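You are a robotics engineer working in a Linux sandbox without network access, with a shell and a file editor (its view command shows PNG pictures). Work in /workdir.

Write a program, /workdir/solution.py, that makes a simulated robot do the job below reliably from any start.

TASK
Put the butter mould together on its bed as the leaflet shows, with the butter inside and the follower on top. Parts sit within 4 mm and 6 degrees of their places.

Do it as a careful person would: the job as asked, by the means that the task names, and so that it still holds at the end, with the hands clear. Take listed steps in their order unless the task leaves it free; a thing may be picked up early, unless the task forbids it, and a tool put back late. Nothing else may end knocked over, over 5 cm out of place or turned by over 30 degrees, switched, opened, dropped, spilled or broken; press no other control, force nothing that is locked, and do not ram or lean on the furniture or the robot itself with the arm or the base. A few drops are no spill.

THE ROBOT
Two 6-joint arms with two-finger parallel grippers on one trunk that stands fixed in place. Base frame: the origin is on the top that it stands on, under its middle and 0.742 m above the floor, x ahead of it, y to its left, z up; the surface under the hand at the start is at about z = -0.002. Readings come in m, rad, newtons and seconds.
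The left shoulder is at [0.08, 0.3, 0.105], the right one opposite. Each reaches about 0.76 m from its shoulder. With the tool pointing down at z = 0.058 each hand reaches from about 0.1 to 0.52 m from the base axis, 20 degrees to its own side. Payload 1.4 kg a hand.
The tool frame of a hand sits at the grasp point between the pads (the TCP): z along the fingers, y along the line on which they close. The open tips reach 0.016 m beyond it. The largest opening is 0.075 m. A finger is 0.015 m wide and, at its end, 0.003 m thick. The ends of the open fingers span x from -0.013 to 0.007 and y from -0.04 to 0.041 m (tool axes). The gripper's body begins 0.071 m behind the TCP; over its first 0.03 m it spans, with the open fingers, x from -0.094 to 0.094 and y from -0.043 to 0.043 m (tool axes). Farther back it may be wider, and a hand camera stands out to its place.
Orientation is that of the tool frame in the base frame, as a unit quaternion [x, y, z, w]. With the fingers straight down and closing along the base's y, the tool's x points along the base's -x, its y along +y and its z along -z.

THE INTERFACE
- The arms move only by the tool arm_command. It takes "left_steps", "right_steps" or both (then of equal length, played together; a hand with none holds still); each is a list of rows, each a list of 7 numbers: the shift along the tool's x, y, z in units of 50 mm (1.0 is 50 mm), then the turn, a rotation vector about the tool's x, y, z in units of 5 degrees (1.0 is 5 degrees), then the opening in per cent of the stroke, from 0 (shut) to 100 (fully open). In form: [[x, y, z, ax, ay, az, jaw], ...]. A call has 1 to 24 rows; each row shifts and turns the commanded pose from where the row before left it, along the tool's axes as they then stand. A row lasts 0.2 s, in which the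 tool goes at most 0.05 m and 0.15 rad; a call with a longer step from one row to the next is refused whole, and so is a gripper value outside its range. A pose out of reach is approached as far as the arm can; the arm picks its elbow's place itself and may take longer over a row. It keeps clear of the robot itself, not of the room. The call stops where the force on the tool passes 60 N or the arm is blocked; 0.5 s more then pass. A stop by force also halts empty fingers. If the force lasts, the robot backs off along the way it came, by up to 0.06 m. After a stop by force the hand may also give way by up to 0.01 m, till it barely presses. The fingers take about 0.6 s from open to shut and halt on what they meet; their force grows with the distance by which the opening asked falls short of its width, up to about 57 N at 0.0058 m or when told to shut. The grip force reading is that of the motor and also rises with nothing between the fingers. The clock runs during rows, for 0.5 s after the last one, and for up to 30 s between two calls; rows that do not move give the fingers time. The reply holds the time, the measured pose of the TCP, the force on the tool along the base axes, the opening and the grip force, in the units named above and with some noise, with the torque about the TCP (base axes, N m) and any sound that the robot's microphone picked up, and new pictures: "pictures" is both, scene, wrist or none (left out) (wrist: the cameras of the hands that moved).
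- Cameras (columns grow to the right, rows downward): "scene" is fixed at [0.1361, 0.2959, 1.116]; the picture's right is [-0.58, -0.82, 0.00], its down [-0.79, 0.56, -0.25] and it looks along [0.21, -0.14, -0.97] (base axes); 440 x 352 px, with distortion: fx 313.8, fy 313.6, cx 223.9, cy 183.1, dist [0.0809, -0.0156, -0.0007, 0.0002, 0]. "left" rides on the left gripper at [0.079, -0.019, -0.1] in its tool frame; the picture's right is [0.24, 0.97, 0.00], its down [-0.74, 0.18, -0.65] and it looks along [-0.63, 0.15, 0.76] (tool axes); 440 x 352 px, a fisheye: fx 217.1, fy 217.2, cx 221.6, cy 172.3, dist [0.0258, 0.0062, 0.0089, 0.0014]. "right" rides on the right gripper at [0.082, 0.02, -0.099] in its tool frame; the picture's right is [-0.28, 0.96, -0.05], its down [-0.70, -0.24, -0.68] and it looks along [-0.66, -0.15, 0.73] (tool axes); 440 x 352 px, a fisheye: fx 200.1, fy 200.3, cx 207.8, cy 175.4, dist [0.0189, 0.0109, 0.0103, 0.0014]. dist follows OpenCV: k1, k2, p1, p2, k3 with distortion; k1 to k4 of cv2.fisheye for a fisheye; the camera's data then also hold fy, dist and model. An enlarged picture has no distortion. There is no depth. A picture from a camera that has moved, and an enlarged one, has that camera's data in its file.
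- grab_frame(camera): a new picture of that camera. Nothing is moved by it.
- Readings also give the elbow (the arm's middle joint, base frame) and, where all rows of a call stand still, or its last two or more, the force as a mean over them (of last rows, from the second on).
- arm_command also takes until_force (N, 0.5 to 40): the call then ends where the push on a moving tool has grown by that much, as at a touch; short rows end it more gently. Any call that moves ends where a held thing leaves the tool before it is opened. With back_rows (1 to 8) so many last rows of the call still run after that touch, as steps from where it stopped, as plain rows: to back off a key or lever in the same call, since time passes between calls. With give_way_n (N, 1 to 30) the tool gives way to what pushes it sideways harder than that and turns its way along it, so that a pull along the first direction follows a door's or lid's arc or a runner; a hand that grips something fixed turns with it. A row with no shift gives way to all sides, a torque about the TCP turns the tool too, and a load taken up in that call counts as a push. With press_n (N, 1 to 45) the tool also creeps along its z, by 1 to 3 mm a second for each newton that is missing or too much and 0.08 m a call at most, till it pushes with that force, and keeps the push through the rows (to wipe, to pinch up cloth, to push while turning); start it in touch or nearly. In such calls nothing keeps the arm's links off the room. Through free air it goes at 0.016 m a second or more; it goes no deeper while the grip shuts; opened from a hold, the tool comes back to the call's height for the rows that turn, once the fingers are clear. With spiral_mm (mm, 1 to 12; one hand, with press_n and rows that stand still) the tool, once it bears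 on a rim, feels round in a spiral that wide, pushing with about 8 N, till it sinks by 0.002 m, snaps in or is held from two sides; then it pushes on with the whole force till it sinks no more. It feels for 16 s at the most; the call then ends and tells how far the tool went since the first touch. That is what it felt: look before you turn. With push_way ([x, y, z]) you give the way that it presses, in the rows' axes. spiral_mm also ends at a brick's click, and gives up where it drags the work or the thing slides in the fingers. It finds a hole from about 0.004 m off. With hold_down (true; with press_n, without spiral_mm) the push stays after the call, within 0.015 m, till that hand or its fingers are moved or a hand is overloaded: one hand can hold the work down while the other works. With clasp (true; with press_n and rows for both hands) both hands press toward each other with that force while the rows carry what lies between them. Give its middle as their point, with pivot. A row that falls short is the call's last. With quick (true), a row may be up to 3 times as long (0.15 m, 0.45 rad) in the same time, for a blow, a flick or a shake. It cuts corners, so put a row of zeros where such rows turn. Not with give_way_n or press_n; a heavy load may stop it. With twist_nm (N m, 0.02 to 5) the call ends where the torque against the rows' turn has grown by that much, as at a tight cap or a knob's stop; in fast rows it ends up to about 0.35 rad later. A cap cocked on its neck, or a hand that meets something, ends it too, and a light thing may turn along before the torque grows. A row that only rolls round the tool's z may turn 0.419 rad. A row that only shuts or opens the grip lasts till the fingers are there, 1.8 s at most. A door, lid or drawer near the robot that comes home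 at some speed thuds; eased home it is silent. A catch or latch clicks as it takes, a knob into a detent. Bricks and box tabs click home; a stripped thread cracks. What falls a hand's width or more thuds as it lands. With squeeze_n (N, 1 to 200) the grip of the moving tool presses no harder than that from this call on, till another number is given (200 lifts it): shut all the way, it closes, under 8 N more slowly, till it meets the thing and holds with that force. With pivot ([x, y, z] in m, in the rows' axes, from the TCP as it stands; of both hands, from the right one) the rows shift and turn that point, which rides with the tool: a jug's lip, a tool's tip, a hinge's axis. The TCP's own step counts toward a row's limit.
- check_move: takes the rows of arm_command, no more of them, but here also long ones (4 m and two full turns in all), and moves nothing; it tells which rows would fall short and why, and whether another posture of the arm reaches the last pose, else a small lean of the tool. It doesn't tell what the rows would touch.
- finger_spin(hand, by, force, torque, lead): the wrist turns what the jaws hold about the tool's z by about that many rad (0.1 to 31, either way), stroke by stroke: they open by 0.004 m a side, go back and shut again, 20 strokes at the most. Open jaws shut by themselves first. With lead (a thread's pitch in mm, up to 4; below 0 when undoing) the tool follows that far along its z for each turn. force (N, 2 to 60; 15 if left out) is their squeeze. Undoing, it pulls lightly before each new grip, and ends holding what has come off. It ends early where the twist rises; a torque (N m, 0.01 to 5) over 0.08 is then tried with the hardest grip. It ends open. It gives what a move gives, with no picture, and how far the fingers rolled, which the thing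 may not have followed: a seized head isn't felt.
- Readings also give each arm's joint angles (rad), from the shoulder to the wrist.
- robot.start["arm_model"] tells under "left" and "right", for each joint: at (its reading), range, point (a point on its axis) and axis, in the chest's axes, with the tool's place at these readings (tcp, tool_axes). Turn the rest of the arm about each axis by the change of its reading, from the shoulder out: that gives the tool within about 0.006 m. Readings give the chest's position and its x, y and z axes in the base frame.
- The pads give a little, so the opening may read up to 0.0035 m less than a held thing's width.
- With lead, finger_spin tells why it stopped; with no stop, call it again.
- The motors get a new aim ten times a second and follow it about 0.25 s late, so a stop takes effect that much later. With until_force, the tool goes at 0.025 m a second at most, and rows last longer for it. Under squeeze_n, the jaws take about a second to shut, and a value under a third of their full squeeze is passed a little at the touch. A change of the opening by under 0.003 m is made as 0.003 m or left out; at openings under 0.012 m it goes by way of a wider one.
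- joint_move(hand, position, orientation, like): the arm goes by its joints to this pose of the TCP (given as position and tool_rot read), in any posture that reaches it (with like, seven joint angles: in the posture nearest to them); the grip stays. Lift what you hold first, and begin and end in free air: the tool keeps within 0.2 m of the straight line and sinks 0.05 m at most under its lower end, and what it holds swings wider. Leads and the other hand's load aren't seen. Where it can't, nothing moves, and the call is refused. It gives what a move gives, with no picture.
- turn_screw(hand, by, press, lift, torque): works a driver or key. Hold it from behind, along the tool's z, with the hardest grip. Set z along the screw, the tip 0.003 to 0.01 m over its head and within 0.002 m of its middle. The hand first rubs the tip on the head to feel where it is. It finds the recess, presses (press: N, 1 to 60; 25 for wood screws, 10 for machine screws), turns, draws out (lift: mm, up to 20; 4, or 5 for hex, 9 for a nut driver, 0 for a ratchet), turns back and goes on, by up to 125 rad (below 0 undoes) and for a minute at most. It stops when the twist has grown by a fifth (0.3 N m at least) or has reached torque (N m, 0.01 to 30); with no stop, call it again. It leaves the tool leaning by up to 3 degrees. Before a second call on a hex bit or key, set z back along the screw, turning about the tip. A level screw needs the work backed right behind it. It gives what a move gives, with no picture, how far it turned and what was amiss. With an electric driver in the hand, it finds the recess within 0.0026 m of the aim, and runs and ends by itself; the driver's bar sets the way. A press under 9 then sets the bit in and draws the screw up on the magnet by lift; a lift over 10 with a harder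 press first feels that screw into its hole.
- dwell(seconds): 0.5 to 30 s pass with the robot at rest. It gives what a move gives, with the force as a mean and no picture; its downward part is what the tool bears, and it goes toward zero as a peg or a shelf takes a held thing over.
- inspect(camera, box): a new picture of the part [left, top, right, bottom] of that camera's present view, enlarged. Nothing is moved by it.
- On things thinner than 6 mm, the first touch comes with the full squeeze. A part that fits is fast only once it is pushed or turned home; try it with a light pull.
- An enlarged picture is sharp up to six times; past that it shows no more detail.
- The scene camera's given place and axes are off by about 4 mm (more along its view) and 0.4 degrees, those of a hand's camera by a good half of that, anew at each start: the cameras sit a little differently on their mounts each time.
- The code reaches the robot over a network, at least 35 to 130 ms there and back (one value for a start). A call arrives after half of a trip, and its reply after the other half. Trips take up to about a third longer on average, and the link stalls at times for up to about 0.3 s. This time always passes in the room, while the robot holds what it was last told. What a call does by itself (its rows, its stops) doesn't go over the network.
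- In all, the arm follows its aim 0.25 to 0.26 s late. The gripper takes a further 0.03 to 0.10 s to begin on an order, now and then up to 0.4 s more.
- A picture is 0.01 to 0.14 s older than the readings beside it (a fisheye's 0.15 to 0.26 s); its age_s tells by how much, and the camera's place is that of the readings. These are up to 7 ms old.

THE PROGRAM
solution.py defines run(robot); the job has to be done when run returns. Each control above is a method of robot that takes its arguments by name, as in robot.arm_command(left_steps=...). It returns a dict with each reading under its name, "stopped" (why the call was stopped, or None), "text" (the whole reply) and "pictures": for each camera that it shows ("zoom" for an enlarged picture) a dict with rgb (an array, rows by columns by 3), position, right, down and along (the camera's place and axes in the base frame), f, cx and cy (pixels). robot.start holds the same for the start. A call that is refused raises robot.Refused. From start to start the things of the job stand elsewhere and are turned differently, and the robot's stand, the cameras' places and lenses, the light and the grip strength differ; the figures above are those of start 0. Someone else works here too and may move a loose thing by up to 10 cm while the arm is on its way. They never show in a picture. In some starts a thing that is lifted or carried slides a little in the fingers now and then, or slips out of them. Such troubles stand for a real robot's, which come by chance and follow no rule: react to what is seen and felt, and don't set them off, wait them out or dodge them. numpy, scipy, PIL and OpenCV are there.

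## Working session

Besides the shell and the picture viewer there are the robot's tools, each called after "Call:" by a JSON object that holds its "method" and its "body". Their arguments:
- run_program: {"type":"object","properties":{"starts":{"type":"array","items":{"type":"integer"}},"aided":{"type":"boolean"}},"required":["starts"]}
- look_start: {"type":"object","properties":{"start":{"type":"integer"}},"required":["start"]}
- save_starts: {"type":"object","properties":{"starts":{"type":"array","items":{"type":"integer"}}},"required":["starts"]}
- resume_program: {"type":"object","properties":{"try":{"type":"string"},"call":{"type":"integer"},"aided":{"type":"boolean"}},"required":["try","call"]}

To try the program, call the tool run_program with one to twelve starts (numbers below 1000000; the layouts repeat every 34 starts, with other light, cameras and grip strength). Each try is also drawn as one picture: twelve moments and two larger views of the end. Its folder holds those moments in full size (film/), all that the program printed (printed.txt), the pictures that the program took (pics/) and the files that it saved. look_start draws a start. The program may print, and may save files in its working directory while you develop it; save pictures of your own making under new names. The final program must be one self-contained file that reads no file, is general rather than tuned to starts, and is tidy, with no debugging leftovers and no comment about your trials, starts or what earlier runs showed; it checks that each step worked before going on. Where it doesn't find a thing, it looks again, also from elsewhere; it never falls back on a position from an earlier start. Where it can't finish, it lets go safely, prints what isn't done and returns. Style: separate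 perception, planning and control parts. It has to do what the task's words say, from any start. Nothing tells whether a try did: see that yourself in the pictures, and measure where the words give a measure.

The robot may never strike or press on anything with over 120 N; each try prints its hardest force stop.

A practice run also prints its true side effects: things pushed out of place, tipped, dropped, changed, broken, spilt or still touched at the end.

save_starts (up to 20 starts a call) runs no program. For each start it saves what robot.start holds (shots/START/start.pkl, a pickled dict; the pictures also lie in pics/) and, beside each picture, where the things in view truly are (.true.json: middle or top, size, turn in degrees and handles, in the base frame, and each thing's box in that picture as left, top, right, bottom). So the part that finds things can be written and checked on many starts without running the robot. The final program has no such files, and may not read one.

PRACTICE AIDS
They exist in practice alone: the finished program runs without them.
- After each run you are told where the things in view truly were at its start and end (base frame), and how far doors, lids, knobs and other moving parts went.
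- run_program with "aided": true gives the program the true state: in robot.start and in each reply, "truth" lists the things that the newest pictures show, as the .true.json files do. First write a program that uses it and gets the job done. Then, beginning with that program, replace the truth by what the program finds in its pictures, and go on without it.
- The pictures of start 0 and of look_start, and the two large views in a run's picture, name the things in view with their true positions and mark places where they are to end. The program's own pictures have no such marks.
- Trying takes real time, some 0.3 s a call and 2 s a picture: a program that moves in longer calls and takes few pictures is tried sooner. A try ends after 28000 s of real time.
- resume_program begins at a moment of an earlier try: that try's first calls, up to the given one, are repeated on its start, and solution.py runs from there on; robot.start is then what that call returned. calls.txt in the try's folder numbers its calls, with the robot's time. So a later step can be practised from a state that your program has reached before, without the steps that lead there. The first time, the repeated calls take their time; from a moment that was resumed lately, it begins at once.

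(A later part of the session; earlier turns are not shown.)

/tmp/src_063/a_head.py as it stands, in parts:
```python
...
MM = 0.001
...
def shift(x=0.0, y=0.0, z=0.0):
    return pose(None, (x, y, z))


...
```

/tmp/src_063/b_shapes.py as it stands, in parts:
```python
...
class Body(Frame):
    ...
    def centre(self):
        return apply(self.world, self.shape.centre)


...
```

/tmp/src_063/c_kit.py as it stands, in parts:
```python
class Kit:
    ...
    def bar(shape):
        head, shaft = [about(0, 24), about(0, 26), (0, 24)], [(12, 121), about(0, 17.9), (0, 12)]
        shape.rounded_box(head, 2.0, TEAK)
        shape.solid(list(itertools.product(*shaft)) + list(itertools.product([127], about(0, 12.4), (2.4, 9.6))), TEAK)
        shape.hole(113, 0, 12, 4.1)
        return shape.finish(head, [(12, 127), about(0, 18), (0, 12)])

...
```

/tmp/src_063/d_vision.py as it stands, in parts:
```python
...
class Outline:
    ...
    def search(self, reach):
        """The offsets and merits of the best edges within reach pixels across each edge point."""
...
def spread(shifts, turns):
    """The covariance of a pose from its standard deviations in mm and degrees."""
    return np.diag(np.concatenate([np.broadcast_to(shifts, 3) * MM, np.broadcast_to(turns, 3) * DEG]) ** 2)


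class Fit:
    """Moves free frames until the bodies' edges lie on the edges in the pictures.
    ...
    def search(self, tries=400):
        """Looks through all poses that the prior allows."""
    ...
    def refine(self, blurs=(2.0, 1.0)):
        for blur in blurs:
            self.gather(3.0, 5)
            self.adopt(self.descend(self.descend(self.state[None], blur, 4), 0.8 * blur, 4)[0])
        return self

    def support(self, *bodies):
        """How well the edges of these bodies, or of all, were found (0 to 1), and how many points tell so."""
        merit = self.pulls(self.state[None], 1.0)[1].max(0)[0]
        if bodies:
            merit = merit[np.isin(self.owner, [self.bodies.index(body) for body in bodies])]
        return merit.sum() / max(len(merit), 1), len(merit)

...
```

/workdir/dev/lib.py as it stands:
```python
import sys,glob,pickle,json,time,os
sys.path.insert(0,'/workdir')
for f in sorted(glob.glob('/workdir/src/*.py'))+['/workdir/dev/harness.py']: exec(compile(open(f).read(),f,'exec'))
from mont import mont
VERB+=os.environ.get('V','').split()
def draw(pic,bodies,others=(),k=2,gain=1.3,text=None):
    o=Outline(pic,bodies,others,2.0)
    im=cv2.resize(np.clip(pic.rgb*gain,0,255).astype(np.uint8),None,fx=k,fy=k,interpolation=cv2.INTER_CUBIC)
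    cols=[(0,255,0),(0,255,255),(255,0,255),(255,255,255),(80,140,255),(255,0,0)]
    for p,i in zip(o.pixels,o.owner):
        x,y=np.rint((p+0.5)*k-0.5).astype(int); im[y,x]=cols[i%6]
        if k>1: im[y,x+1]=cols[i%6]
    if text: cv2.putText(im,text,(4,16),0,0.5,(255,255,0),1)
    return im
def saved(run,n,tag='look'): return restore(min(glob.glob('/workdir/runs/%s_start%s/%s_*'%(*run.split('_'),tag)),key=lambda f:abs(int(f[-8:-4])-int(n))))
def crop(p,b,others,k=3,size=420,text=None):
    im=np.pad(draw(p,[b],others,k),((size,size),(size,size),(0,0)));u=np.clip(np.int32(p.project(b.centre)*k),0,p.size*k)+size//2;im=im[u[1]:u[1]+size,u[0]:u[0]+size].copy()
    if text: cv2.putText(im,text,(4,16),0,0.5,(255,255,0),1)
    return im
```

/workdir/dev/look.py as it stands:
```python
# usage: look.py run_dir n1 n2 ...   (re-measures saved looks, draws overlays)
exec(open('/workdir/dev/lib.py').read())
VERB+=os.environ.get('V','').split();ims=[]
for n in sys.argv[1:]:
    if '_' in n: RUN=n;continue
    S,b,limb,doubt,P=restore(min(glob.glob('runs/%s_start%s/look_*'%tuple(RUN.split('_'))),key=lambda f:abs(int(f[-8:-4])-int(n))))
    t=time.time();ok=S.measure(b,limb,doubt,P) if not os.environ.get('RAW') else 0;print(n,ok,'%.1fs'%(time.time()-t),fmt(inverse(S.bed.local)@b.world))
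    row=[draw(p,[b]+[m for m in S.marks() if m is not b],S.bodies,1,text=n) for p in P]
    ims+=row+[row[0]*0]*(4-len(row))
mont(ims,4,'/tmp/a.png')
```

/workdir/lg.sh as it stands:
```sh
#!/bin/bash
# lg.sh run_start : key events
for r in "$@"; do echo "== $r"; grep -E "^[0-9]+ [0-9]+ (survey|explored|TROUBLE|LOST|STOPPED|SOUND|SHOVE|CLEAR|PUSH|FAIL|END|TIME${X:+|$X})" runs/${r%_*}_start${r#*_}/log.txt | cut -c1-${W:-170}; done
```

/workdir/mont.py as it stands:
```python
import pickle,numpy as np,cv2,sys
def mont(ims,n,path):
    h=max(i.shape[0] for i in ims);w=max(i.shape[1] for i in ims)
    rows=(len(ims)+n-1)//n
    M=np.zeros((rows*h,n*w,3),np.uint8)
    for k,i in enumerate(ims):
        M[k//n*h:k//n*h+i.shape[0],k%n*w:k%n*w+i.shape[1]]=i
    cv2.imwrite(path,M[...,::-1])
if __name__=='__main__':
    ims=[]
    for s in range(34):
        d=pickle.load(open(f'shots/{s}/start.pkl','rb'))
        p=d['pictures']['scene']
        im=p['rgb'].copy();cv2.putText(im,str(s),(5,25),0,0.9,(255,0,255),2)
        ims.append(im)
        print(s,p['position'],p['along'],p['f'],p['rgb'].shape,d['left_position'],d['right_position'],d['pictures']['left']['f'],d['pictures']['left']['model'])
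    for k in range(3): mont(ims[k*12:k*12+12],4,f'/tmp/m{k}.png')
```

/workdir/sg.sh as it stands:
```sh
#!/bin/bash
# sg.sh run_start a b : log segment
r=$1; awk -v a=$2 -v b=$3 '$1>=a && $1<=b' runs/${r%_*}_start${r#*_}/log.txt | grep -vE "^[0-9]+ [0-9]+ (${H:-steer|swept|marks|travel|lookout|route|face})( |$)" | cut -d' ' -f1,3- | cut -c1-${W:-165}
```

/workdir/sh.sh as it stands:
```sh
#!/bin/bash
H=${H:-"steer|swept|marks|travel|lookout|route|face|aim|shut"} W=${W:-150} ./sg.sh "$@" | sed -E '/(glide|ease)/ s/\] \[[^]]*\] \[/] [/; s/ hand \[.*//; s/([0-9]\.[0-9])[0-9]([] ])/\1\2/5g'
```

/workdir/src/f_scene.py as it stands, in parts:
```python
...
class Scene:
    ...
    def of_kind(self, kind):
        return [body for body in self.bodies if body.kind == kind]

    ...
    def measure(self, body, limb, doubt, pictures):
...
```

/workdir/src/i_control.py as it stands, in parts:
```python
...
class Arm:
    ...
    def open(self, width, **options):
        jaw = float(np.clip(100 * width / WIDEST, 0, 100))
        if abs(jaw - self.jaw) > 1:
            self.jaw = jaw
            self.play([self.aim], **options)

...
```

Call:
{"method": "run_program", "body": {"starts": [489,481,502,506,498,500,479,490,485], "aided": true}}

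```text
start 489: the program ran to its end; ended at 1511 s after 1352 calls; force stops 0; side effects: none; picture: runs/066_start489/film.png
truly, at the start (base frame, m): long mould side middle [0.523, 0.079, 0.038], turned -131.0 degrees; short mould end middle [0.513, 0.164, 0.034], turned 48.0 degrees; tie bar middle [0.355, -0.011, 0.012], turned -120.0 degrees; brass pin middle [0.193, 0.205, 0.006], turned 23.0 degrees; long mould side middle [0.562, 0.045, 0.038], turned -132.0 degrees; short mould end middle [0.438, 0.079, 0.034], turned 48.0 degrees; tie bar middle [0.241, -0.149, 0.012], turned -127.0 degrees; brass pin middle [0.104, 0.198, 0.006], turned 161.0 degrees; butter pat middle [0.563, 0.351, 0.031], turned -107.0 degrees; knobbed follower middle [0.278, 0.404, 0.027], turned 156.0 degrees; buttermilk jug middle [0.392, -0.43, 0.104], turned 42.0 degrees; marble slab middle [0.56, 0.337, 0.003], turned -112.0 degrees; board holder middle [0.519, 0.083, 0.009], turned -132.0 degrees; pin holder middle [0.153, 0.093, 0.016], turned -105.0 degrees; butter mould leaflet middle [0.827, 0.383, 0.13], turned -128.0 degrees
truly, at the end (base frame, m): long mould side middle [0.335, 0.237, 0.048], turned -126.0 degrees; short mould end middle [0.4, 0.263, 0.052], turned -36.0 degrees; tie bar middle [0.415, 0.283, 0.057], turned -126.0 degrees; brass pin middle [0.363, 0.113, 0.043], turned -120.0 degrees; long mould side middle [0.396, 0.192, 0.048], turned 54.0 degrees; short mould end middle [0.33, 0.166, 0.052], turned -36.0 degrees; tie bar middle [0.316, 0.146, 0.057], turned -125.0 degrees; brass pin middle [0.462, 0.25, 0.043], turned -18.0 degrees; knobbed follower middle [0.364, 0.215, 0.097], turned 54.0 degrees; buttermilk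 jug middle [0.392, -0.43, 0.104], turned 42.0 degrees; marble slab middle [0.56, 0.337, 0.003], turned -112.0 degrees
The mould is put together.

start 481: the program ran to its end; ended at 1260 s after 1105 calls; force stops 0; side effects: none; picture: runs/066_start481/film.png
truly, at the start (base frame, m): long mould side middle [0.5, -0.03, 0.03], turned -84.0 degrees; short mould end middle [0.431, 0.019, 0.025], turned 96.0 degrees; tie bar middle [0.477, -0.229, 0.003], turned 50.0 degrees; brass pin middle [0.161, -0.123, -0.002], turned -119.0 degrees; long mould side middle [0.551, -0.025, 0.03], turned -84.0 degrees; short mould end middle [0.443, -0.092, 0.025], turned 96.0 degrees; tie bar middle [0.406, -0.312, 0.003], turned -106.0 degrees; brass pin middle [0.191, -0.313, -0.002], turned 164.0 degrees; butter pat middle [0.233, 0.228, 0.014], turned -22.0 degrees; knobbed follower middle [0.14, 0.022, 0.018], turned 79.0 degrees; marble slab middle [0.387, 0.192, -0.005], turned -70.0 degrees; butter mould leaflet middle [0.633, 0.335, 0.113], turned -93.0 degrees; pin holder middle [0.151, -0.174, 0.007], turned -66.0 degrees; board holder middle [0.494, -0.03, 0.0], turned -84.0 degrees; buttermilk jug middle [0.707, -0.498, 0.096], turned 117.0 degrees
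truly, at the end (base frame, m): long mould side middle [0.254, -0.038, 0.039], turned -87.0 degrees; short mould end middle [0.289, 0.023, 0.043], turned -178.0 degrees; tie bar middle [0.287, 0.047, 0.048], turned -88.0 degrees; brass pin middle [0.353, -0.118, 0.034], turned -117.0 degrees; long mould side middle [0.329, -0.035, 0.039], turned 92.0 degrees; short mould end middle [0.294, -0.096, 0.043], turned 3.0 degrees; tie bar middle [0.295, -0.12, 0.048], turned -87.0 degrees; brass pin middle [0.344, 0.048, 0.034], turned 58.0 degrees; knobbed follower middle [0.291, -0.038, 0.087], turned 92.0 degrees; pin holder middle [0.151, -0.177, 0.007], turned -66.0 degrees; marble slab middle [0.387, 0.192, -0.005], turned -70.0 degrees; board holder middle [0.493, -0.03, 0.0], turned -84.0 degrees; butter mould leaflet middle [0.633, 0.335, 0.113], turned -93.0 degrees
The mould is put together.

start 502: the program ran to its end; ended at 1100 s after 945 calls; force stops 0; side effects: none; picture: runs/066_start502/film.png
truly, at the start (base frame, m): long mould side middle [0.477, 0.156, 0.04], turned -121.0 degrees; short mould end middle [0.452, 0.239, 0.035], turned 58.0 degrees; tie bar middle [0.266, 0.053, 0.012], turned 44.0 degrees; brass pin middle [0.154, 0.336, 0.007], turned -85.0 degrees; long mould side middle [0.522, 0.128, 0.04], turned -122.0 degrees; short mould end middle [0.391, 0.14, 0.035], turned 58.0 degrees; tie bar middle [0.2, -0.08, 0.012], turned 146.0 degrees; brass pin middle [0.042, 0.128, 0.007], turned -95.0 degrees; butter pat middle [0.565, 0.35, 0.03], turned 67.0 degrees; knobbed follower middle [0.313, 0.481, 0.027], turned 166.0 degrees; buttermilk jug middle [0.257, -0.461, 0.105], turned 120.0 degrees;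 pin holder middle [0.135, 0.14, 0.016], turned -90.0 degrees; board holder middle [0.472, 0.159, 0.009], turned -122.0 degrees; marble slab middle [0.589, 0.415, 0.004], turned -175.0 degrees
truly, at the end (base frame, m): long mould side middle [0.283, 0.285, 0.049], turned -128.0 degrees; short mould end middle [0.351, 0.308, 0.053], turned -39.0 degrees; tie bar middle [0.26, 0.193, 0.059], turned -127.0 degrees; brass pin middle [0.412, 0.294, 0.044], turned 41.0 degrees; long mould side middle [0.344, 0.236, 0.049], turned 52.0 degrees; short mould end middle [0.275, 0.212, 0.053], turned -39.0 degrees; tie bar middle [0.366, 0.33, 0.059], turned -128.0 degrees; brass pin middle [0.306, 0.158, 0.044], turned -163.0 degrees; knobbed follower middle [0.314, 0.26, 0.099], turned 52.0 degrees; buttermilk jug middle [0.257, -0.461, 0.105], turned 120.0 degrees; marble slab middle [0.589, 0.415, 0.004], turned -175.0 degrees; board holder middle [0.471, 0.158, 0.009], turned -122.0 degrees; pin holder middle [0.135, 0.14, 0.016], turned -90.0 degrees
The mould is put together.

start 506: the program ran to its end; ended at 1383 s after 1239 calls; force stops 0; side effects: none; picture: runs/066_start506/film.png
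truly, at the start (base frame, m): long mould side middle [0.292, -0.208, 0.038], turned 171.0 degrees; short mould end middle [0.36, -0.152, 0.033], turned -9.0 degrees; tie bar middle [0.223, 0.159, 0.01], turned -51.0 degrees; brass pin middle [0.45, 0.186, 0.005], turned -140.0 degrees; long mould side middle [0.284, -0.26, 0.038], turned 171.0 degrees; short mould end middle [0.245, -0.134, 0.033], turned -9.0 degrees; tie bar middle [0.064, -0.107, 0.01], turned 178.0 degrees; brass pin middle [0.448, 0.12, 0.005], turned -54.0 degrees; butter pat middle [0.628, -0.169, 0.028], turned 78.0 degrees; knobbed follower middle [0.504, 0.053, 0.026], turned 90.0 degrees; board holder middle [0.293, -0.202, 0.007], turned 171.0 degrees; marble slab middle [0.557, -0.116, 0.002], turned 126.0 degrees; butter mould leaflet middle [0.644, -0.364, 0.133], turned 161.0 degrees; pin holder middle [0.118, 0.025, 0.045], turned -39.0 degrees
truly, at the end (base frame, m): long mould side middle [0.325, 0.02, 0.047], turned 172.0 degrees; short mould end middle [0.38, -0.029, 0.051], turned 82.0 degrees; tie bar middle [0.235, -0.006, 0.057], turned 172.0 degrees; brass pin middle [0.397, -0.089, 0.042], turned -111.0 degrees; long mould side middle [0.314, -0.058, 0.047], turned -8.0 degrees; short mould end middle [0.259, -0.011, 0.051], turned 82.0 degrees; tie bar middle [0.405, -0.031, 0.057], turned 172.0 degrees; brass pin middle [0.226, -0.064, 0.042], turned -84.0 degrees; knobbed follower middle [0.319, -0.018, 0.097], turned 172.0 degrees; board holder middle [0.293, -0.202, 0.007], turned 171.0 degrees; marble slab middle [0.557, -0.116, 0.002], turned 126.0 degrees; butter mould leaflet middle [0.644, -0.364, 0.133], turned 161.0 degrees; pin holder middle [0.118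, 0.025, 0.045], turned -39.0 degrees
The mould is put together.

start 498: the program ran to its end; ended at 1073 s after 983 calls; force stops 0; side effects: none; picture: runs/066_start498/film.png
truly, at the start (base frame, m): long mould side middle [0.512, 0.133, 0.032], turned -124.0 degrees; short mould end middle [0.492, 0.21, 0.028], turned 59.0 degrees; tie bar middle [0.178, 0.351, 0.007], turned 146.0 degrees; brass pin middle [0.256, -0.032, 0.002], turned 163.0 degrees; long mould side middle [0.552, 0.107, 0.032], turned -124.0 degrees; short mould end middle [0.433, 0.123, 0.028], turned 56.0 degrees; tie bar middle [0.135, -0.017, 0.007], turned 121.0 degrees; brass pin middle [0.394, 0.009, 0.002], turned -103.0 degrees; butter pat middle [0.596, 0.427, 0.026], turned 90.0 degrees; knobbed follower middle [0.494, 0.523, 0.021], turned -141.0 degrees; buttermilk jug middle [0.337, -0.412, 0.101], turned 29.0 degrees
truly, at the end (base frame, m): long mould side middle [0.333, 0.283, 0.041], turned -130.0 degrees; short mould end middle [0.396, 0.303, 0.045], turned -40.0 degrees; tie bar middle [0.308, 0.201, 0.049], turned -129.0 degrees; brass pin middle [0.452, 0.286, 0.036], turned 104.0 degrees; long mould side middle [0.387, 0.237, 0.041], turned 49.0 degrees; short mould end middle [0.324, 0.217, 0.045], turned -40.0 degrees; tie bar middle [0.411, 0.32, 0.049], turned -130.0 degrees; brass pin middle [0.35, 0.166, 0.036], turned 38.0 degrees; knobbed follower middle [0.36, 0.26, 0.086], turned -131.0 degrees; buttermilk jug middle [0.337, -0.412, 0.101], turned 29.0 degrees; pin holder middle [0.187, 0.161, 0.011], turned -162.0 degrees; marble slab middle [0.578, 0.364, 0.0], turned -140.0 degrees
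The mould is put together.

start 500: the program ran to its end; ended at 1297 s after 1088 calls; force stops 0; side effects: none; picture: runs/066_start500/film.png
truly, at the start (base frame, m): long mould side middle [0.572, -0.258, 0.035], turned -83.0 degrees; short mould end middle [0.508, -0.214, 0.031], turned 97.0 degrees; tie bar middle [0.184, -0.17, 0.011], turned 97.0 degrees; brass pin middle [0.173, -0.424, 0.006], turned -161.0 degrees; long mould side middle [0.618, -0.252, 0.035], turned -83.0 degrees; short mould end middle [0.521, -0.316, 0.031], turned 97.0 degrees; tie bar middle [0.527, -0.521, 0.011], turned 142.0 degrees; brass pin middle [0.38, -0.422, 0.006], turned 30.0 degrees; butter pat middle [0.381, 0.151, 0.021], turned 60.0 degrees; knobbed follower middle [0.151, -0.056, 0.024], turned -119.0 degrees; pin holder middle [0.293, -0.434, 0.015], turned -79.0 degrees; butter mould leaflet middle [0.589, 0.181, 0.136], turned -87.0 degrees; marble slab middle [0.365, 0.01, 0.004], turned -96.0 degrees
truly, at the end (base frame, m): long mould side middle [0.303, -0.22, 0.044], turned -80.0 degrees; short mould end middle [0.347, -0.267, 0.047], turned 10.0 degrees; tie bar middle [0.351, -0.289, 0.052], turned -80.0 degrees; brass pin middle [0.402, -0.281, 0.039], turned 89.0 degrees; long mould side middle [0.371, -0.208, 0.044], turned 100.0 degrees; short mould end middle [0.328, -0.16, 0.047], turned -170.0 degrees; tie bar middle [0.324, -0.139, 0.052], turned -80.0 degrees; brass pin middle [0.375, -0.13, 0.039], turned 66.0 degrees; butter pat middle [0.338, -0.215, 0.042], turned 100.0 degrees; knobbed follower middle [0.337, -0.215, 0.088], turned 100.0 degrees; pin holder middle [0.293, -0.434, 0.015], turned -79.0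 degrees; board holder middle [0.565, -0.259, 0.008], turned -83.0 degrees; marble slab middle [0.365, 0.01, 0.004], turned -96.0 degrees; butter mould leaflet middle [0.589, 0.181, 0.136], turned -87.0 degrees
The mould is put together.

start 479: the program ran to its end; ended at 1126 s after 1067 calls; force stops 0; side effects: none; picture: runs/066_start479/film.png
truly, at the start (base frame, m): long mould side middle [0.465, 0.093, 0.032], turned -98.0 degrees; short mould end middle [0.409, 0.159, 0.028], turned -98.0 degrees; tie bar middle [0.395, -0.252, 0.005], turned -83.0 degrees; brass pin middle [0.399, -0.158, -0.001], turned 79.0 degrees; long mould side middle [0.518, 0.086, 0.032], turned -98.0 degrees; short mould end middle [0.393, 0.044, 0.028], turned 82.0 degrees; tie bar middle [0.422, -0.079, 0.005], turned 75.0 degrees; brass pin middle [0.25, -0.069, -0.001], turned 73.0 degrees; butter pat middle [0.448, 0.305, 0.024], turned -100.0 degrees; knobbed follower middle [0.308, 0.368, 0.02], turned -72.0 degrees; marble slab middle [0.427, 0.369, -0.004], turned -100.0 degrees; buttermilk jug middle [0.542, -0.431, 0.097], turned 55.0 degrees; board holder middle [0.459, 0.094, 0.002], turned -98.0 degrees; butter mould leaflet middle [0.722, 0.387, 0.123], turned -99.0 degrees; pin holder middle [0.123, -0.028, 0.015], turned -104.0 degrees
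truly, at the end (base frame, m): long mould side middle [0.321, 0.122, 0.042], turned 76.0 degrees; short mould end middle [0.299, 0.189, 0.046], turned -13.0 degrees; tie bar middle [0.26, 0.047, 0.051], turned -104.0 degrees; brass pin middle [0.36, 0.201, 0.037], turned 87.0 degrees; long mould side middle [0.245, 0.14, 0.042], turned -105.0 degrees; short mould end middle [0.268, 0.072, 0.046], turned 167.0 degrees; tie bar middle [0.303, 0.215, 0.051], turned -103.0 degrees; brass pin middle [0.317, 0.032, 0.037], turned 102.0 degrees; butter pat middle [0.282, 0.131, 0.04], turned 75.0 degrees; knobbed follower middle [0.283, 0.131, 0.092], turned -105.0 degrees; marble slab middle [0.427, 0.369, -0.004], turned -100.0 degrees; buttermilk jug middle [0.542, -0.431, 0.097], turned 55.0 degrees; pin holder middle [0.123, -0.028, 0.015], turned -104.0 degrees; board holder middle [0.46, 0.093, 0.002], turned -98.0 degrees; butter mould leaflet middle [0.722, 0.387, 0.123], turned -99.0 degrees
The mould is put together.

start 490: the program ran to its end; ended at 1040 s after 959 calls; force stops 0; side effects: none; picture: runs/066_start490/film.png
truly, at the start (base frame, m): long mould side middle [0.473, 0.101, 0.036], turned -140.0 degrees; short mould end middle [0.476, 0.19, 0.032], turned -138.0 degrees; tie bar middle [0.504, -0.045, 0.008], turned -61.0 degrees; brass pin middle [0.158, 0.034, 0.003], turned -36.0 degrees; long mould side middle [0.507, 0.06, 0.036], turned -140.0 degrees; short mould end middle [0.385, 0.115, 0.032], turned 40.0 degrees; tie bar middle [0.291, -0.05, 0.008], turned -23.0 degrees; butter pat middle [0.279, 0.383, 0.02], turned 41.0 degrees; knobbed follower middle [0.328, 0.525, 0.024], turned -9.0 degrees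; board holder middle [0.469, 0.106, 0.005], turned -140.0 degrees; marble slab middle [0.612, 0.378, -0.001], turned -132.0 degrees; pin holder middle [0.177, 0.15, 0.012], turned -141.0 degrees; buttermilk jug middle [0.18, -0.42, 0.1], turned 29.0 degrees; butter mould leaflet middle [0.791, 0.272, 0.118], turned -143.0 degrees
truly, at the end (base frame, m): long mould side middle [0.328, 0.274, 0.045], turned -138.0 degrees; short mould end middle [0.309, 0.202, 0.05], turned 132.0 degrees; tie bar middle [0.42, 0.303, 0.055], turned -138.0 degrees; brass pin middle [0.329, 0.144, 0.04], turned -160.0 degrees; long mould side middle [0.382, 0.216, 0.045], turned 42.0 degrees; short mould end middle [0.4, 0.286, 0.05], turned -48.0 degrees; tie bar middle [0.289, 0.188, 0.055], turned -137.0 degrees; brass pin middle [0.46, 0.258, 0.04], turned 165.0 degrees; knobbed follower middle [0.356, 0.245, 0.096], turned -138.0 degrees; buttermilk jug middle [0.18, -0.42, 0.1], turned 29.0 degrees; pin holder middle [0.177, 0.15, 0.012], turned -141.0 degrees; marble slab middle [0.612, 0.378, -0.001], turned -132.0 degrees
The mould is put together.

start 485: the program ran to its end; ended at 1439 s after 1278 calls; force stops 0; side effects: none; picture: runs/066_start485/film.png
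truly, at the start (base frame, m): long mould side middle [0.441, -0.018, 0.031], turned -137.0 degrees; short mould end middle [0.439, 0.061, 0.027], turned 43.0 degrees; tie bar middle [0.021, -0.113, 0.006], turned 137.0 degrees; brass pin middle [0.153, 0.219, 0.001], turned -171.0 degrees; long mould side middle [0.473, -0.053, 0.031], turned -137.0 degrees; short mould end middle [0.362, -0.01, 0.027], turned 43.0 degrees; tie bar middle [0.193, -0.208, 0.006], turned 133.0 degrees; brass pin middle [0.21, 0.174, 0.001], turned -71.0 degrees; butter pat middle [0.569, 0.188, 0.024], turned -112.0 degrees; knobbed follower middle [0.239, 0.296, 0.02], turned -24.0 degrees; marble slab middle [0.566, 0.227, -0.002], turned 175.0 degrees; buttermilk jug middle [0.216, -0.462, 0.1], turned 67.0 degrees; board holder middle [0.437, -0.013, 0.003], turned -137.0 degrees; pin holder middle [0.134, 0.079, 0.038], turned -168.0 degrees
truly, at the end (base frame, m): long mould side middle [0.293, 0.165, 0.039], turned -137.0 degrees; short mould end middle [0.357, 0.177, 0.043], turned -47.0 degrees; tie bar middle [0.259, 0.087, 0.048], turned -137.0 degrees; brass pin middle [0.414, 0.151, 0.026], turned 33.0 degrees; long mould side middle [0.341, 0.114, 0.039], turned 43.0 degrees; short mould end middle [0.276, 0.102, 0.043], turned -47.0 degrees; tie bar middle [0.365, 0.202, 0.048], turned -136.0 degrees; brass pin middle [0.295, 0.047, 0.035], turned 164.0 degrees; knobbed follower middle [0.316, 0.139, 0.085], turned 43.0 degrees; buttermilk jug middle [0.216, -0.462, 0.1], turned 67.0 degrees; board holder middle [0.437, -0.014, 0.003], turned -138.0 degrees; marble slab middle [0.566, 0.227, -0.002], turned 175.0 degrees; pin holder middle [0.134, 0.079, 0.038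], turned -168.0 degrees
Not in place: bar.
```

```bash
cd /workdir; rm -rf runs/066*/pics; W=125 ./lg.sh 066_{489,481,502,506,498,500,479,490} | grep -v "STOPPED\|survey\|END\|explored"; X="LEG|placed" W=200 ./lg.sh 066_485 | cut -c1-110,170-
```

```text
== 066_489
530 1102 PUSH bar 30.39 left 0.50
610 1461 SHOVE pin 20.76 9.37 right <113.3 219.9 8.9 -70.0 -71.0 -93.0> <104.1 178.4 8.9 -105.1 -45.5 -122.5>
640 1511 TROUBLE the pin is not where it was
653 1526 LOST pin <108.3 180.1 9.5 -105.1 -45.1 -122.8>
680 1605 SHOVE pin inf 7.82 right <111.1 211.6 9.1 -77.7 -49.5 -93.5> <93.9 172.9 9.1 -104.4 -18.8 -125.5>
706 1659 TROUBLE the pin is not where it was
721 1681 LOST pin <97.1 173.6 8.5 -104.4 -19.1 -125.6>
751 1765 SHOVE pin inf 10.24 right <108.8 208.8 8.5 -78.6 -48.0 -95.4> <90.2 170.7 8.5 -105.0 -16.8 -127.4>
784 1825 TROUBLE the pin is not where it was
799 1843 LOST pin <91.9 170.5 7.3 -105.1 -16.5 -127.9>
829 1924 SHOVE pin inf 15.60 right <104.7 202.2 5.7 -85.6 -48.4 -95.4> <83.7 165.3 5.7 -112.4 -14.6 -125.3>
857 1976 TROUBLE the pin is not where it was
870 1993 LOST pin <86.6 165.7 5.1 -112.5 -14.2 -125.4>
898 2046 SHOVE pin inf 13.45 right <99.0 191.5 7.9 -88.7 -41.8 -103.2> <72.7 158.2 7.9 -114.3 -6.0 -132.9>
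925 2094 TROUBLE the pin is not where it was
938 2109 LOST pin <75.9 159.8 7.8 -114.6 -5.9 -132.8>
967 2222 SHOVE pin 13.72 4.96 right <88.7 177.4 8.1 -95.9 -32.4 -113.0> <55.5 150.9 8.1 112.9 -7.0 133.0>
997 2272 TROUBLE the pin is not where it was
1010 2287 LOST pin <57.4 150.4 7.7 112.9 -6.8 132.8>
1352 2813 TIME real 2813 wait 1654 sim 1511
== 066_481
142 435 TROUBLE the side does not go in
536 1141 PUSH bar 31.78 right 0.50
623 1492 PUSH bar 30.38 left 0.62
1105 2370 TIME real 2370 wait 1449 sim 1260
== 066_502
505 1149 PUSH bar 17.48 left 1.35
612 1495 TROUBLE stopped in row 11 (left hand): the held thing left the tool; the commanded pose is now the measured one
614 1496 LOST pin <220.7 472.2 82.9 -13.0 -79.1 -57.0>
945 2172 TIME real 2172 wait 1271 sim 1100
== 066_506
237 617 TROUBLE stopped in row 5 (right hand): the held thing left the tool; the commanded pose is now the measured one
241 620 LOST end <342.1 -132.5 86.7 10.8 -9.3 -170.1>
467 1000 PUSH bar 32.05 left 0.55
490 1080 SHOVE bar 9.23 3.79 left <64.0 -49.9 -6.1 -1.4 0.8 -91.9> <86.8 -47.4 -6.1 -1.5 0.6 -74.8>
789 1699 SHOVE butter 17.43 9.00 right <627.9 -170.8 1.5 0.5 6.5 -101.9> <645.1 -144.1 1.5 2.9 6.8 -139.1>
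821 1754 SHOVE butter inf 10.00 right <642.4 -168.8 0.5 -6.5 10.3 -111.5> <664.2 -143.4 0.5 -3.3 13.5 -148.5>
847 1801 SHOVE butter 20.40 5.37 right <657.5 -169.3 -5.1 1.5 1.0 -117.6> <669.6 -182.5 -5.1 2.1 0.5 -157.1>
875 1848 SHOVE butter 19.80 5.55 right <685.2 -190.6 -3.5 1.2 -3.9 -141.9> <696.8 -183.9 -3.5 0.7 -4.4 -158.4>
899 1894 SHOVE butter 11.46 4.03 right <699.3 -180.9 -5.3 1.6 -4.1 -149.1> <711.7 -175.8 -5.3 1.1 -4.6 -165.6>
1095 2111 TROUBLE the right hand is held up
1239 2334 TIME real 2334 wait 1504 sim 1383
== 066_498
499 1065 PUSH bar 30.96 left 0.55
614 1288 SHOVE butter 14.73 2.39 left <603.3 420.0 8.0 -0.6 -0.2 -90.1> <613.9 448.9 8.0 -0.8 0.0 -130.6>
837 1624 TROUBLE the follower is not where it was
852 1642 LOST follower <502.0 517.3 -0.9 0.3 -0.1 38.6>
983 1880 TIME real 1880 wait 1218 sim 1073
== 066_500
379 834 PUSH bar 25.92 right 0.50
404 885 TROUBLE no free way for the left arm
483 1031 TROUBLE no free way for the right arm
493 1056 TROUBLE no free way for the right arm
499 1069 TROUBLE no free way for the right arm
592 1237 PUSH bar 15.84 right 0.55
718 1735 TROUBLE the pin is not where it was
734 1832 TROUBLE the pin is not where it was
761 1950 TROUBLE the fingers missed the pin
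776 1968 LOST pin <156.0 -403.5 8.5 4.1 -163.1 -4.5>
1088 2489 TIME real 2489 wait 1435 sim 1297
== 066_479
70 299 TROUBLE stopped in row 5 (left hand): the held thing left the tool; the commanded pose is now the measured one
72 301 LOST side <382.3 103.8 97.3 3.1 -5.1 -94.1>
128 383 TROUBLE stopped in row 5 (left hand): the held thing left the tool; the commanded pose is now the measured one
130 385 LOST side <514.1 82.8 44.6 0.0 -2.6 -97.5>
537 1108 PUSH bar 31.59 right 0.65
656 1443 TROUBLE the bar does not go in
700 1519 PUSH bar 33.95 left 1.13
1067 2136 TIME real 2136 wait 1329 sim 1126
== 066_490
477 1036 PUSH bar 31.69 left 0.61
634 1347 PUSH bar 3.47 left 0.50
959 1920 TIME real 1920 wait 1204 sim 1040
== 066_485
43 246 survey [pin] 0.95
72 305 explored [pin]
101 341 explored [pin]
129 377 explored [pin]
155 413 explored []
155 413 LEG side right 0.46 <4.9 0.0 48.3 173.9 0.0 -46.6> <441.7 -17.2 0.0 -0.0 -0.4 -137.4> <293.1 165.4 8.7
209 512 placed side True [0.41 -0.14 0.66] 0.47
215 527 LEG side right 2.90 <3.7 0.0 49.1 177.3 0.0 -31.3> <473.6 -51.6 -1.5 -0.4 0.7 -137.2> <290.0 -100.0 -4
258 601 placed side True [-0.02 1.09 0.18] 0.32
264 610 LEG side right 0.22 <-3.7 0.0 49.1 0.0 160.0 0.0> <289.1 -101.0 -4.6 0.1 0.3 134.7> <341.7 113.4 8.7 0
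327 720 placed side True [-0.29 -0.26 3.67] 2.17
333 732 LEG side left 0.31 <1.0 0.0 49.9 180.0 0.0 0.0> <340.9 112.2 12.3 -1.1 1.9 43.2> <341.2 113.9 8.7 0.0 
394 845 placed side True [0.37 -0.25 0.02] 0.24
407 872 LEG end left 0.25 <3.7 -0.0 46.2 -177.3 0.0 31.3> <440.5 61.4 -0.0 0.3 -1.2 -137.1> <357.4 176.8 17.3 
473 978 placed end True [-1.06 -1.10 -0.24] 1.37
478 987 LEG end left 0.47 <2.4 -0.0 46.7 -179.3 0.0 15.7> <363.0 -9.5 -0.0 0.2 -0.5 -137.5> <276.8 101.4 17.3 
538 1087 placed end True [0.58 -0.17 -0.20] 1.15
543 1102 LEG bar left 2.14 <-9.6 0.0 19.8 0.0 150.0 0.0> <234.5 -171.1 -4.7 0.4 -1.1 -136.8> <337.0 232.7 38.0
562 1141 TROUBLE no free way for the left arm
608 1232 placed bar True [-1.08 -0.08 0.78] 0.56
621 1278 LEG bar right 7.17 <34.7 0.0 17.6 -0.0 -170.0 -0.0> <60.3 -72.3 -5.2 0.3 -0.2 -133.3> <197.4 -117.4 -
677 1396 placed bar True [-0.16 0.71 -0.02] 0.41
683 1411 LEG bar left 2.79 <0.0 2.4 29.6 122.0 122.0 -10.7> <152.5 -126.0 -4.5 -1.2 -0.4 29.7> <203.5 146.9 38
748 1516 placed bar True [-1.26 0.08 0.14] 1.88
753 1529 PUSH bar 30.67 left 0.55
778 1624 LEG pin left 4.58 <5.5 -3.2 7.8 -35.2 -131.2 -14.6> <187.5 181.5 6.3 -5.4 -82.6 18.5> <297.0 46.8 82.
834 1747 placed pin True [0.02 -0.06 -0.06] 0.06
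848 1792 LEG pin left 6.89 <9.4 2.5 -2.5 9.2 -69.6 13.1> <149.9 239.4 4.5 -72.8 -84.4 -56.3> <119.9 -105.4 4.8
895 1890 placed pin True [1.80 0.71 -0.07] 0.15
901 1899 LEG pin left 2.61 <8.8 2.4 4.1 148.4 19.5 -85.7> <188.5 -62.1 6.6 -112.7 -32.6 -134.3> <411.1 153.5 8
944 1981 placed pin False [6.10 -0.67 -0.20] 1.96
967 2015 placed pin True [-0.22 -0.78 -0.07] 0.16
980 2046 SHOVE butter 10.15 1.45 left <569.5 188.3 2.7 0.1 -0.2 -112.0> <576.3 184.1 2.7 0.1 -0.2 -131.3>
1002 2078 LEG butter left 1.98 <3.1 -0.0 45.5 -0.0 -150.0 -0.0> <573.0 179.7 2.7 4.5 7.6 -129.9> <317.4 139.4 
1118 2227 placed butter True [0.52 0.77 0.08] 0.08
1124 2235 LEG follower left 0.07 <-1.2 2.1 50.5 85.6 148.2 -7.5> <241.3 296.6 -6.4 0.8 -0.7 -23.5> <317.1 139.
1170 2309 placed follower True [-1.92 0.51 1.65] 0.81
1175 2318 PUSH bar 3.08 left 0.50
1203 2377 PUSH bar 25.00 left 0.57
1278 2501 END <317.4 139.4 16.3 -0.0 -0.0 -136.9> 0.95 sid 0.6/0.3 sid 0.7/0.5 end 0.0/0.0 end 0.1/0.0 but 1.7.4/0.7
1278 2501 TIME real 2501 wait 1649 sim 1439
```

```bash
cd /workdir && H="steer|swept|travel|lookout|route|face|aim|shut|glide" ./sh.sh 066_485 920 980 | cut -c1-140; ./sh.sh 066_485 1172 1232 | grep -v glide | cut -c1-130; cat dev/tr.py; python dev/tr.py 066_485 bar 600 1300 | tail -20
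```

```text
921 marks blo:0.75/128 bed:0.60/100 bar:0.41/41 hol:0.72/7 pin:0.00/0 sid:0.47/15 end:0.45/12
921 look pin held 3 0.56 358 0.80 0.95 all 0.59 body [0.7 -0.3 -0.4 0.1 0.1 0.1]
921 BRING False 2.47 <8.3 2.3 4.1 149.0 18.3 -85.7> <411.1 153.5 82.6 1.7 -0.8 133.1>
927 marks bed:0.41/266 sid:0.62/582 bar:0.26/182 sid:0.47/179 end:0.67/118 hol:0.78/90 but:0.53/168
927 look pin held 3 0.66 335 0.34 0.95 all 0.55 body [-0.1 -0.0 0.0 -0.1 0.4 -0.0]
933 marks bed:0.37/267 sid:0.49/578 bar:0.32/127 sid:0.45/241 end:0.59/129 hol:0.00/0 but:0.56/90
933 look pin held 3 0.61 271 0.24 0.76 all 0.48 body [-0.3 -0.1 0.0 0.2 -0.4 0.0]
936 ease 1 2 [-1.80 0.82 -2.74 0.18 0.2 0.0] [0.6 -0.5 -0.1]
939 ease 2 2 [-5.77 0.93 -8.24 0.47 2.2 0.0] [0.4 0.7 0.6]
940 wiggle [3.23 -4.77 6.36 -0.81 -1.1 -0.4] [1.9 -1.3 -0.5]
944 marks bed:0.36/280 sid:0.69/198 bar:0.13/165 sid:0.54/197 end:0.47/20 hol:0.79/2 but:0.83/12
944 look pin held 3 0.52 173 0.32 0.48 all 0.51 body [0.0 0.0 0.0 -0.2 -0.7 -0.0]
944 follow bar 0.18 146 [-6.58 -4.79 -1.13 -0.1 -0.5 4.5]
944 placed pin False [6.10 -0.67 -0.20] 1.96
948 marks bed:0.42/268 sid:0.59/610 bar:0.19/177 sid:0.47/189 end:0.67/122 hol:0.62/51 but:0.52/165
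948 look pin held 3 0.67 332 0.54 0.95 all 0.56 body [0.3 0.0 -0.0 0.0 0.5 0.0]
948 follow bar 0.15 208 [-4.08 6.07 0.58 0.2 -0.3 -1.4]
955 marks bed:0.38/269 sid:0.51/558 bar:0.08/134 sid:0.45/242 end:0.60/129 hol:0.00/0 but:0.58/80
955 look pin held 3 0.58 266 0.42 0.76 all 0.50 body [0.0 -0.0 -0.0 0.3 -0.5 0.0]
955 follow bar 0.25 129 [-6.74 1.68 0.41 0.0 -0.0 1.3]
960 ease 1 2 [1.21 -0.22 3.14 -0.15 -0.2 0.0] [0.5 -0.9 -0.4]
962 ease 2 2 [-0.55 -0.28 -0.56 0.07 0.0 -0.1] [0.0 -0.2 -0.1]
963 ease 1 1 [-0.69 -0.41 0.28 0.07 0.0 -0.1] [0.5 -0.1 1.2]
967 marks bed:0.35/281 sid:0.69/188 bar:0.17/137 sid:0.49/109 end:0.45/17 hol:0.81/19 but:0.83/21
967 look pin held 3 0.58 116 -0.35 0.11 all 0.52 body [-0.1 0.0 -0.0 0.1 -0.0 -0.0]
967 follow bar 0.16 141 [-2.34 -1.38 -0.32 -0.1 -0.2 1.0]
967 placed pin True [-0.22 -0.78 -0.07] 0.16
973 marks bed:0.42/473 sid:0.54/655 bar:0.09/146 sid:0.51/355 end:0.58/87 hol:0.77/142 bar:0.00/0
973 look pin  4 0.52 142 0.20 0.00 all 0.52 body [-4.3 1.7 -1.7 -0.2 -0.5 0.0]
973 follow bar 0.16 153 [-6.40 -0.85 -0.34 -0.3 -0.4 2.8]
973 released pin [[[1.66 4.13 -0.45] 0.58]]
980 marks bed:0.58/983 sid:0.66/286 end:0.63/186 sid:0.71/525 pin:0.28/242 hol:0.82/138 bar:0.00/0
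980 look bar  4 0.33 532 0.53 0.50 all 0.55 body [-1.4 -0.1 0.6 -3.8 0.4 -0.0]
980 SHOVE butter 10.15 1.45 left <569.5 188.3 2.7 0.1 -0.2 -112.0> <576.3 184.1 2.7 0.1 -0.2 -131.3>
1175 look follower  3 0.32 669 0.81 0.95 all 0.50 body [-2.8 1.0 1.6 0.5 -1.1 -0.0]
1175 released follower [[[3.39 -0.79 1.68] 1.28]]
1175 PUSH bar 3.08 left 0.50
1182 look bar  4 0.29 493 0.63 0.47 all 0.52 body [3.0 1.7 -2.0 3.3 -1.3 -0.8]
1182 follow pin 0.18 120 [2.25 0.25 -1.01 -0.0 -0.0 -0.0]
1188 ease 1 2 [7.91 -5.28 -2.56 -0.80 -0.5 0.0] [-6.0 4.8 14.0]
1189 wiggle [7.61 -4.58 -2.86 -1.22 -0.7 0.0] [-5.3 4.7 13.7]
1196 look bar  4 0.49 607 0.62 0.62 all 0.56 body [-9.8 4.6 -11.6 3.9 -2.4 -0.4]
1196 follow pin 0.20 120 [2.32 0.41 -0.66 -0.0 -0.1 0.0]
1196 pushed [-26.99 2.62 -3.65 4.71 -1.7 -0.6]
1203 look pin  4 0.61 417 0.69 0.58 all 0.57 body [-0.7 -0.7 -6.9 -0.0 0.1 -0.1]
1203 PUSH bar 25.00 left 0.57
1213 look bar  4 0.49 577 0.65 0.64 all 0.53 body [0.2 0.1 0.4 0.1 0.1 -0.0]
1213 follow pin 0.43 199 [-0.86 3.65 -0.82 -0.0 0.0 0.1]
1217 ease 1 3 [-1.76 0.01 0.92 0.22 -0.1 0.1] [0.0 -1.4 -0.4]
1218 ease 2 3 [-2.09 0.85 -1.07 -0.15 0.0 0.2] [-1.0 0.3 -0.5]
1221 ease 3 3 [-0.11 0.39 0.04 -0.10 -0.0 0.0] [-1.0 -1.2 0.1]
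1222 ease 1 2 [3.98 -3.90 1.52 -0.61 -1.0 0.2] [-2.2 1.1 1.0]
1223 wiggle [4.48 -2.90 1.52 -0.69 -0.9 -0.3] [-2.2 1.9 0.5]
1230 look bar  4 0.48 495 0.58 0.53 all 0.52 body [2.8 3.5 5.5 0.6 -2.0 -0.6]
1230 follow pin 0.10 204 [-0.05 0.22 0.51 -0.0 -0.0 -0.1]
1230 pushed [-15.51 0.29 0.05 -0.02 -0.4 -0.1]
# tr.py 018_343 side 120 140 : truth track (changes only)
import json,sys
r,k,a,b=sys.argv[1:5];T=json.load(open('/workdir/runs/%s_start%s/truth.json'%tuple(r.split('_'))));last=None
for n,t in T:
    if int(a)<=n<=int(b) and t:
        o=[(*[round(v*1000) for v in x['centre']],round(x['yaw']),x['tilt']) for x in t if k in x['name']]
        if o!=last: print(n,o)
        last=o
771 [(260, 86, 48, -136, 0), (373, 193, 48, -137, 0)]
827 [(260, 86, 48, -137, 0), (373, 193, 48, -137, 0)]
828 [(259, 86, 48, -137, 0), (373, 193, 48, -137, 0)]
835 [(261, 86, 48, -137, 0), (373, 193, 48, -137, 0)]
858 [(260, 85, 48, -136, 0), (373, 193, 48, -137, 0)]
937 [(260, 85, 48, -136, 0), (373, 193, 49, -137, 1)]
939 [(260, 85, 48, -136, 0), (373, 194, 49, -136, 1)]
940 [(260, 85, 48, -136, 0), (358, 211, 48, -137, 0)]
1162 [(260, 85, 48, -136, 0), (358, 210, 48, -137, 0)]
1183 [(259, 85, 49, -137, 2), (358, 210, 50, -138, 7)]
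1184 [(255, 89, 54, -138, 8), (354, 214, 52, -138, 15)]
1187 [(255, 89, 54, -138, 9), (354, 214, 52, -138, 15)]
1188 [(255, 89, 54, -138, 9), (354, 214, 53, -138, 15)]
1189 [(255, 89, 54, -138, 9), (354, 214, 53, -137, 15)]
1190 [(258, 86, 50, -138, 3), (357, 210, 51, -138, 8)]
1191 [(258, 86, 49, -138, 2), (357, 210, 50, -137, 7)]
1192 [(259, 87, 48, -137, 0), (357, 211, 48, -136, 0)]
1218 [(259, 87, 48, -137, 0), (361, 207, 48, -136, 0)]
1219 [(259, 87, 48, -137, 0), (364, 203, 48, -136, 0)]
1220 [(259, 87, 48, -137, 0), (365, 202, 48, -136, 0)]
```

```bash
cd /workdir && python - <<'EOF'
import glob,re,collections
C=collections.Counter()
for f in sorted(glob.glob('runs/0[2-6]*/log.txt')):
    if int(f[5:8])<25: continue
    w=0
    for l in open(f):
        if ' wiggle ' in l: w+=1
        if ' BRING ' in l or 'pushed' in l: w=0
        m=re.search(r'placed (\w+) (\w+)',l)
        if m:
            C[m[1],m[2],min(w,1)]+=1
            if m[1]=='pin' and w: print(f[5:17],l[:70].strip())
            w=0
print(sorted(C.items()))
EOF
sed -n '/^class Fit/,/^def colour_match/p' src/d_vision.py; grep -n "def level_doubt" -A8 src/*.py | cut -d- -f3-; grep -n "def spread" -A4 src/a_head.py
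```

```text
046_start342 543 1216 placed pin False [-4.05 1.40 18.05] 1.91
066_start485 944 1981 placed pin False [6.10 -0.67 -0.20] 1.96
[(('bar', 'False', 1), 6), (('bar', 'True', 0), 144), (('bar', 'True', 1), 1), (('block', 'True', 0), 1), (('butter', 'True', 0), 68), (('end', 'False', 1), 24), (('end', 'True', 0), 130), (('follower', 'False', 1), 1), (('follower', 'True', 0), 47), (('pin', 'False', 1), 2), (('pin', 'True', 0), 134), (('side', 'False', 1), 16), (('side', 'True', 0), 174), (('side', 'True', 1), 1)]
class Fit:
    """Moves free frames until the bodies' edges lie on the edges in the pictures.

    free maps each frame to the covariance of its present pose. The unknowns are counted in
    standard deviations, so that this prior knowledge weighs in as a plain sum of squares.
    """

    WEIGHT = 0.35

    def __init__(self, pictures, bodies, others, free):
        self.pictures, self.bodies, self.others = pictures, list(bodies), others
        self.frames, self.priors = list(free), list(free.values())
        self.first = [frame.local for frame in self.frames]
        self.basis = np.zeros((6 * len(free), 6 * len(free)))
        for i, covariance in enumerate(free.values()):
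            values, vectors = np.linalg.eigh(covariance)
            self.basis[6 * i:6 * i + 6, 6 * i:6 * i + 6] = vectors * np.sqrt(np.maximum(values, 0))
        self.basis = self.basis[:, np.abs(self.basis).max(0) > 1e-9]
        self.state = np.zeros(self.basis.shape[1])
        self.stiffness = np.eye(len(self.state))

    def gather(self, gap, reach=None):
        self.outlines = [Outline(picture, self.bodies, self.others, gap) for picture in self.pictures]
        self.slopes = np.concatenate([outline.slopes(self.frames) for outline in self.outlines]) @ self.basis
        if reach is None:
            reach = int(np.clip(2.5 * np.percentile(norm(self.slopes), 85), 5, 45)) if len(self.slopes) else 5
        offsets, merits = zip(*[outline.search(reach) for outline in self.outlines])
        self.offsets, self.merits = np.concatenate(offsets).astype(np.float32), np.concatenate(merits).astype(np.float32)
        self.owner = np.concatenate([outline.owner for outline in self.outlines])
        self.gathered = self.state
        return reach

    def pulls(self, states, blur):
        misses = self.offsets.T[:, None] - ((states - self.gathered) @ self.slopes.T).astype(np.float32)
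        return misses, self.merits.T[:, None] * np.exp(misses ** 2 * np.float32(-0.5 / blur ** 2))

    def scores(self, states, blur):
        return in_batches(lambda some: self.pulls(some, blur)[1].max(0).sum(1), 50, states) - 0.5 * (states ** 2).sum(1)

    def descend(self, states, blur, rounds):
        size = len(self.state)
        squares = (self.slopes[:, :, None] * self.slopes[:, None]).reshape(-1, size * size)
        for _ in range(rounds):
            misses, weights = self.pulls(states, blur)
            weight = weights.max(0) * self.WEIGHT / min(blur, 2.0) ** 2
            miss = (weights ** 2 * misses).sum(0) / ((weights ** 2).sum(0) + 1e-12)
            stiffness = (weight @ squares).reshape(-1, size, size) + np.eye(size)
            states = states + np.linalg.solve(stiffness, ((weight * miss) @ self.slopes - states)[..., None])[..., 0]
        self.stiffness = stiffness[0]
        return states

    def adopt(self, state):
        self.state = state
        for frame, first, twist in zip(self.frames, self.first, (self.basis @ state).reshape(-1, 6)):
            frame.local = nudged(first, twist)

    def resume(self):
        """Goes on from where other fits have moved the frames to."""
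        twists = np.concatenate([twist_between(first, frame.local) for first, frame in zip(self.first, self.frames)])
        self.adopt(np.linalg.lstsq(self.basis, twists, rcond=None)[0])
        return self

    def undo(self):
        self.adopt(0 * self.state)

    def search(self, tries=400):
        """Looks through all poses that the prior allows."""
        blur = max(self.gather(6.0) / 6, 1.5)
        states = np.random.default_rng(0).normal(size=(tries, len(self.state))) * np.linspace(0.2, 1.2, tries)[:, None]
        states = np.vstack([self.state, states[np.argsort(-self.scores(states, blur))[:24]]])
        while blur > 1.1:
            states = self.descend(states, blur, 3)
            blur *= 0.65
        self.adopt(states[np.argmax(self.scores(states, 1.3))])
        return self

    def refine(self, blurs=(2.0, 1.0)):
        for blur in blurs:
            self.gather(3.0, 5)
            self.adopt(self.descend(self.descend(self.state[None], blur, 4), 0.8 * blur, 4)[0])
        return self

    def support(self, *bodies):
        """How well the edges of these bodies, or of all, were found (0 to 1), and how many points tell so."""
        merit = self.pulls(self.state[None], 1.0)[1].max(0)[0]
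        if bodies:
            merit = merit[np.isin(self.owner, [self.bodies.index(body) for body in bodies])]
        return merit.sum() / max(len(merit), 1), len(merit)

    def covariance(self, frame):
        rows = self.basis[6 * self.frames.index(frame):][:6]
        return rows @ np.linalg.inv(self.stiffness) @ rows.T
src/f_scene.py:159:def level_doubt(body, shifts, turns):
    """The covariance of a body's pose from deviations of its middle along and about the world's axes."""
    into = carry(inverse(body.world) @ shift(*body.centre))
    return into @ spread(shifts, turns) @ into.T


def area(centre, radius, level):
    """A grid of points on and above a round patch of the table."""
    steps = np.linspace(-radius, radius, 27)
```

```bash
cd /workdir && export OMP_NUM_THREADS=1; cat > /tmp/t6.py <<'EOF'
exec(open('/workdir/dev/lib.py').read())
for n in (927,933,944,948,955,973,980,1182):
    S,b,limb,doubt,P=saved('066_485',n);bar=max(S.of_kind('bar'),key=lambda b:b.centre[1]);first=bar.local
    S.measure(b,limb,doubt,P);o=[];t=time.time()
    for d in range(-36,9,4):
        bar.local=first@shift(d*MM)
        f=Fit(P,[bar],S.bodies,{bar:spread((2,.7,.7),.7)}).refine();s,c=f.support();o.append('%.2f'%s)
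    print(n,b.kind,c,*o,'%.1fs'%(time.time()-t))
EOF
python /tmp/t6.py; python dev/look.py 066_485 933 980
```

```text
927 pin 219 0.22 0.19 0.21 0.21 0.18 0.21 0.22 0.16 0.31 0.15 0.15 0.13 0.6s
933 pin 144 0.00 0.00 0.15 0.12 0.07 0.20 0.13 0.09 0.32 0.17 0.10 0.09 0.6s
944 pin 182 0.43 0.45 0.39 0.30 0.22 0.14 0.11 0.07 0.09 0.05 0.06 0.06 0.6s
948 pin 226 0.15 0.18 0.20 0.21 0.19 0.17 0.15 0.15 0.12 0.11 0.10 0.11 0.6s
955 pin 154 0.00 0.00 0.11 0.31 0.16 0.07 0.05 0.11 0.07 0.07 0.07 0.06 0.6s
973 pin 180 0.23 0.25 0.34 0.39 0.20 0.21 0.11 0.08 0.10 0.06 0.04 0.04 0.8s
980 bar 547 0.24 0.24 0.30 0.40 0.38 0.28 0.24 0.20 0.24 0.30 0.22 0.19 1.1s
1182 bar 432 0.23 0.25 0.28 0.37 0.38 0.29 0.26 0.24 0.22 0.24 0.23 0.20 1.0s
933 True 0.6s <-77.6 53.6 86.6 -1.4 -1.8 -89.9>
980 True 1.4s <-76.7 -57.5 23.2 -3.9 -1.9 90.8>
```

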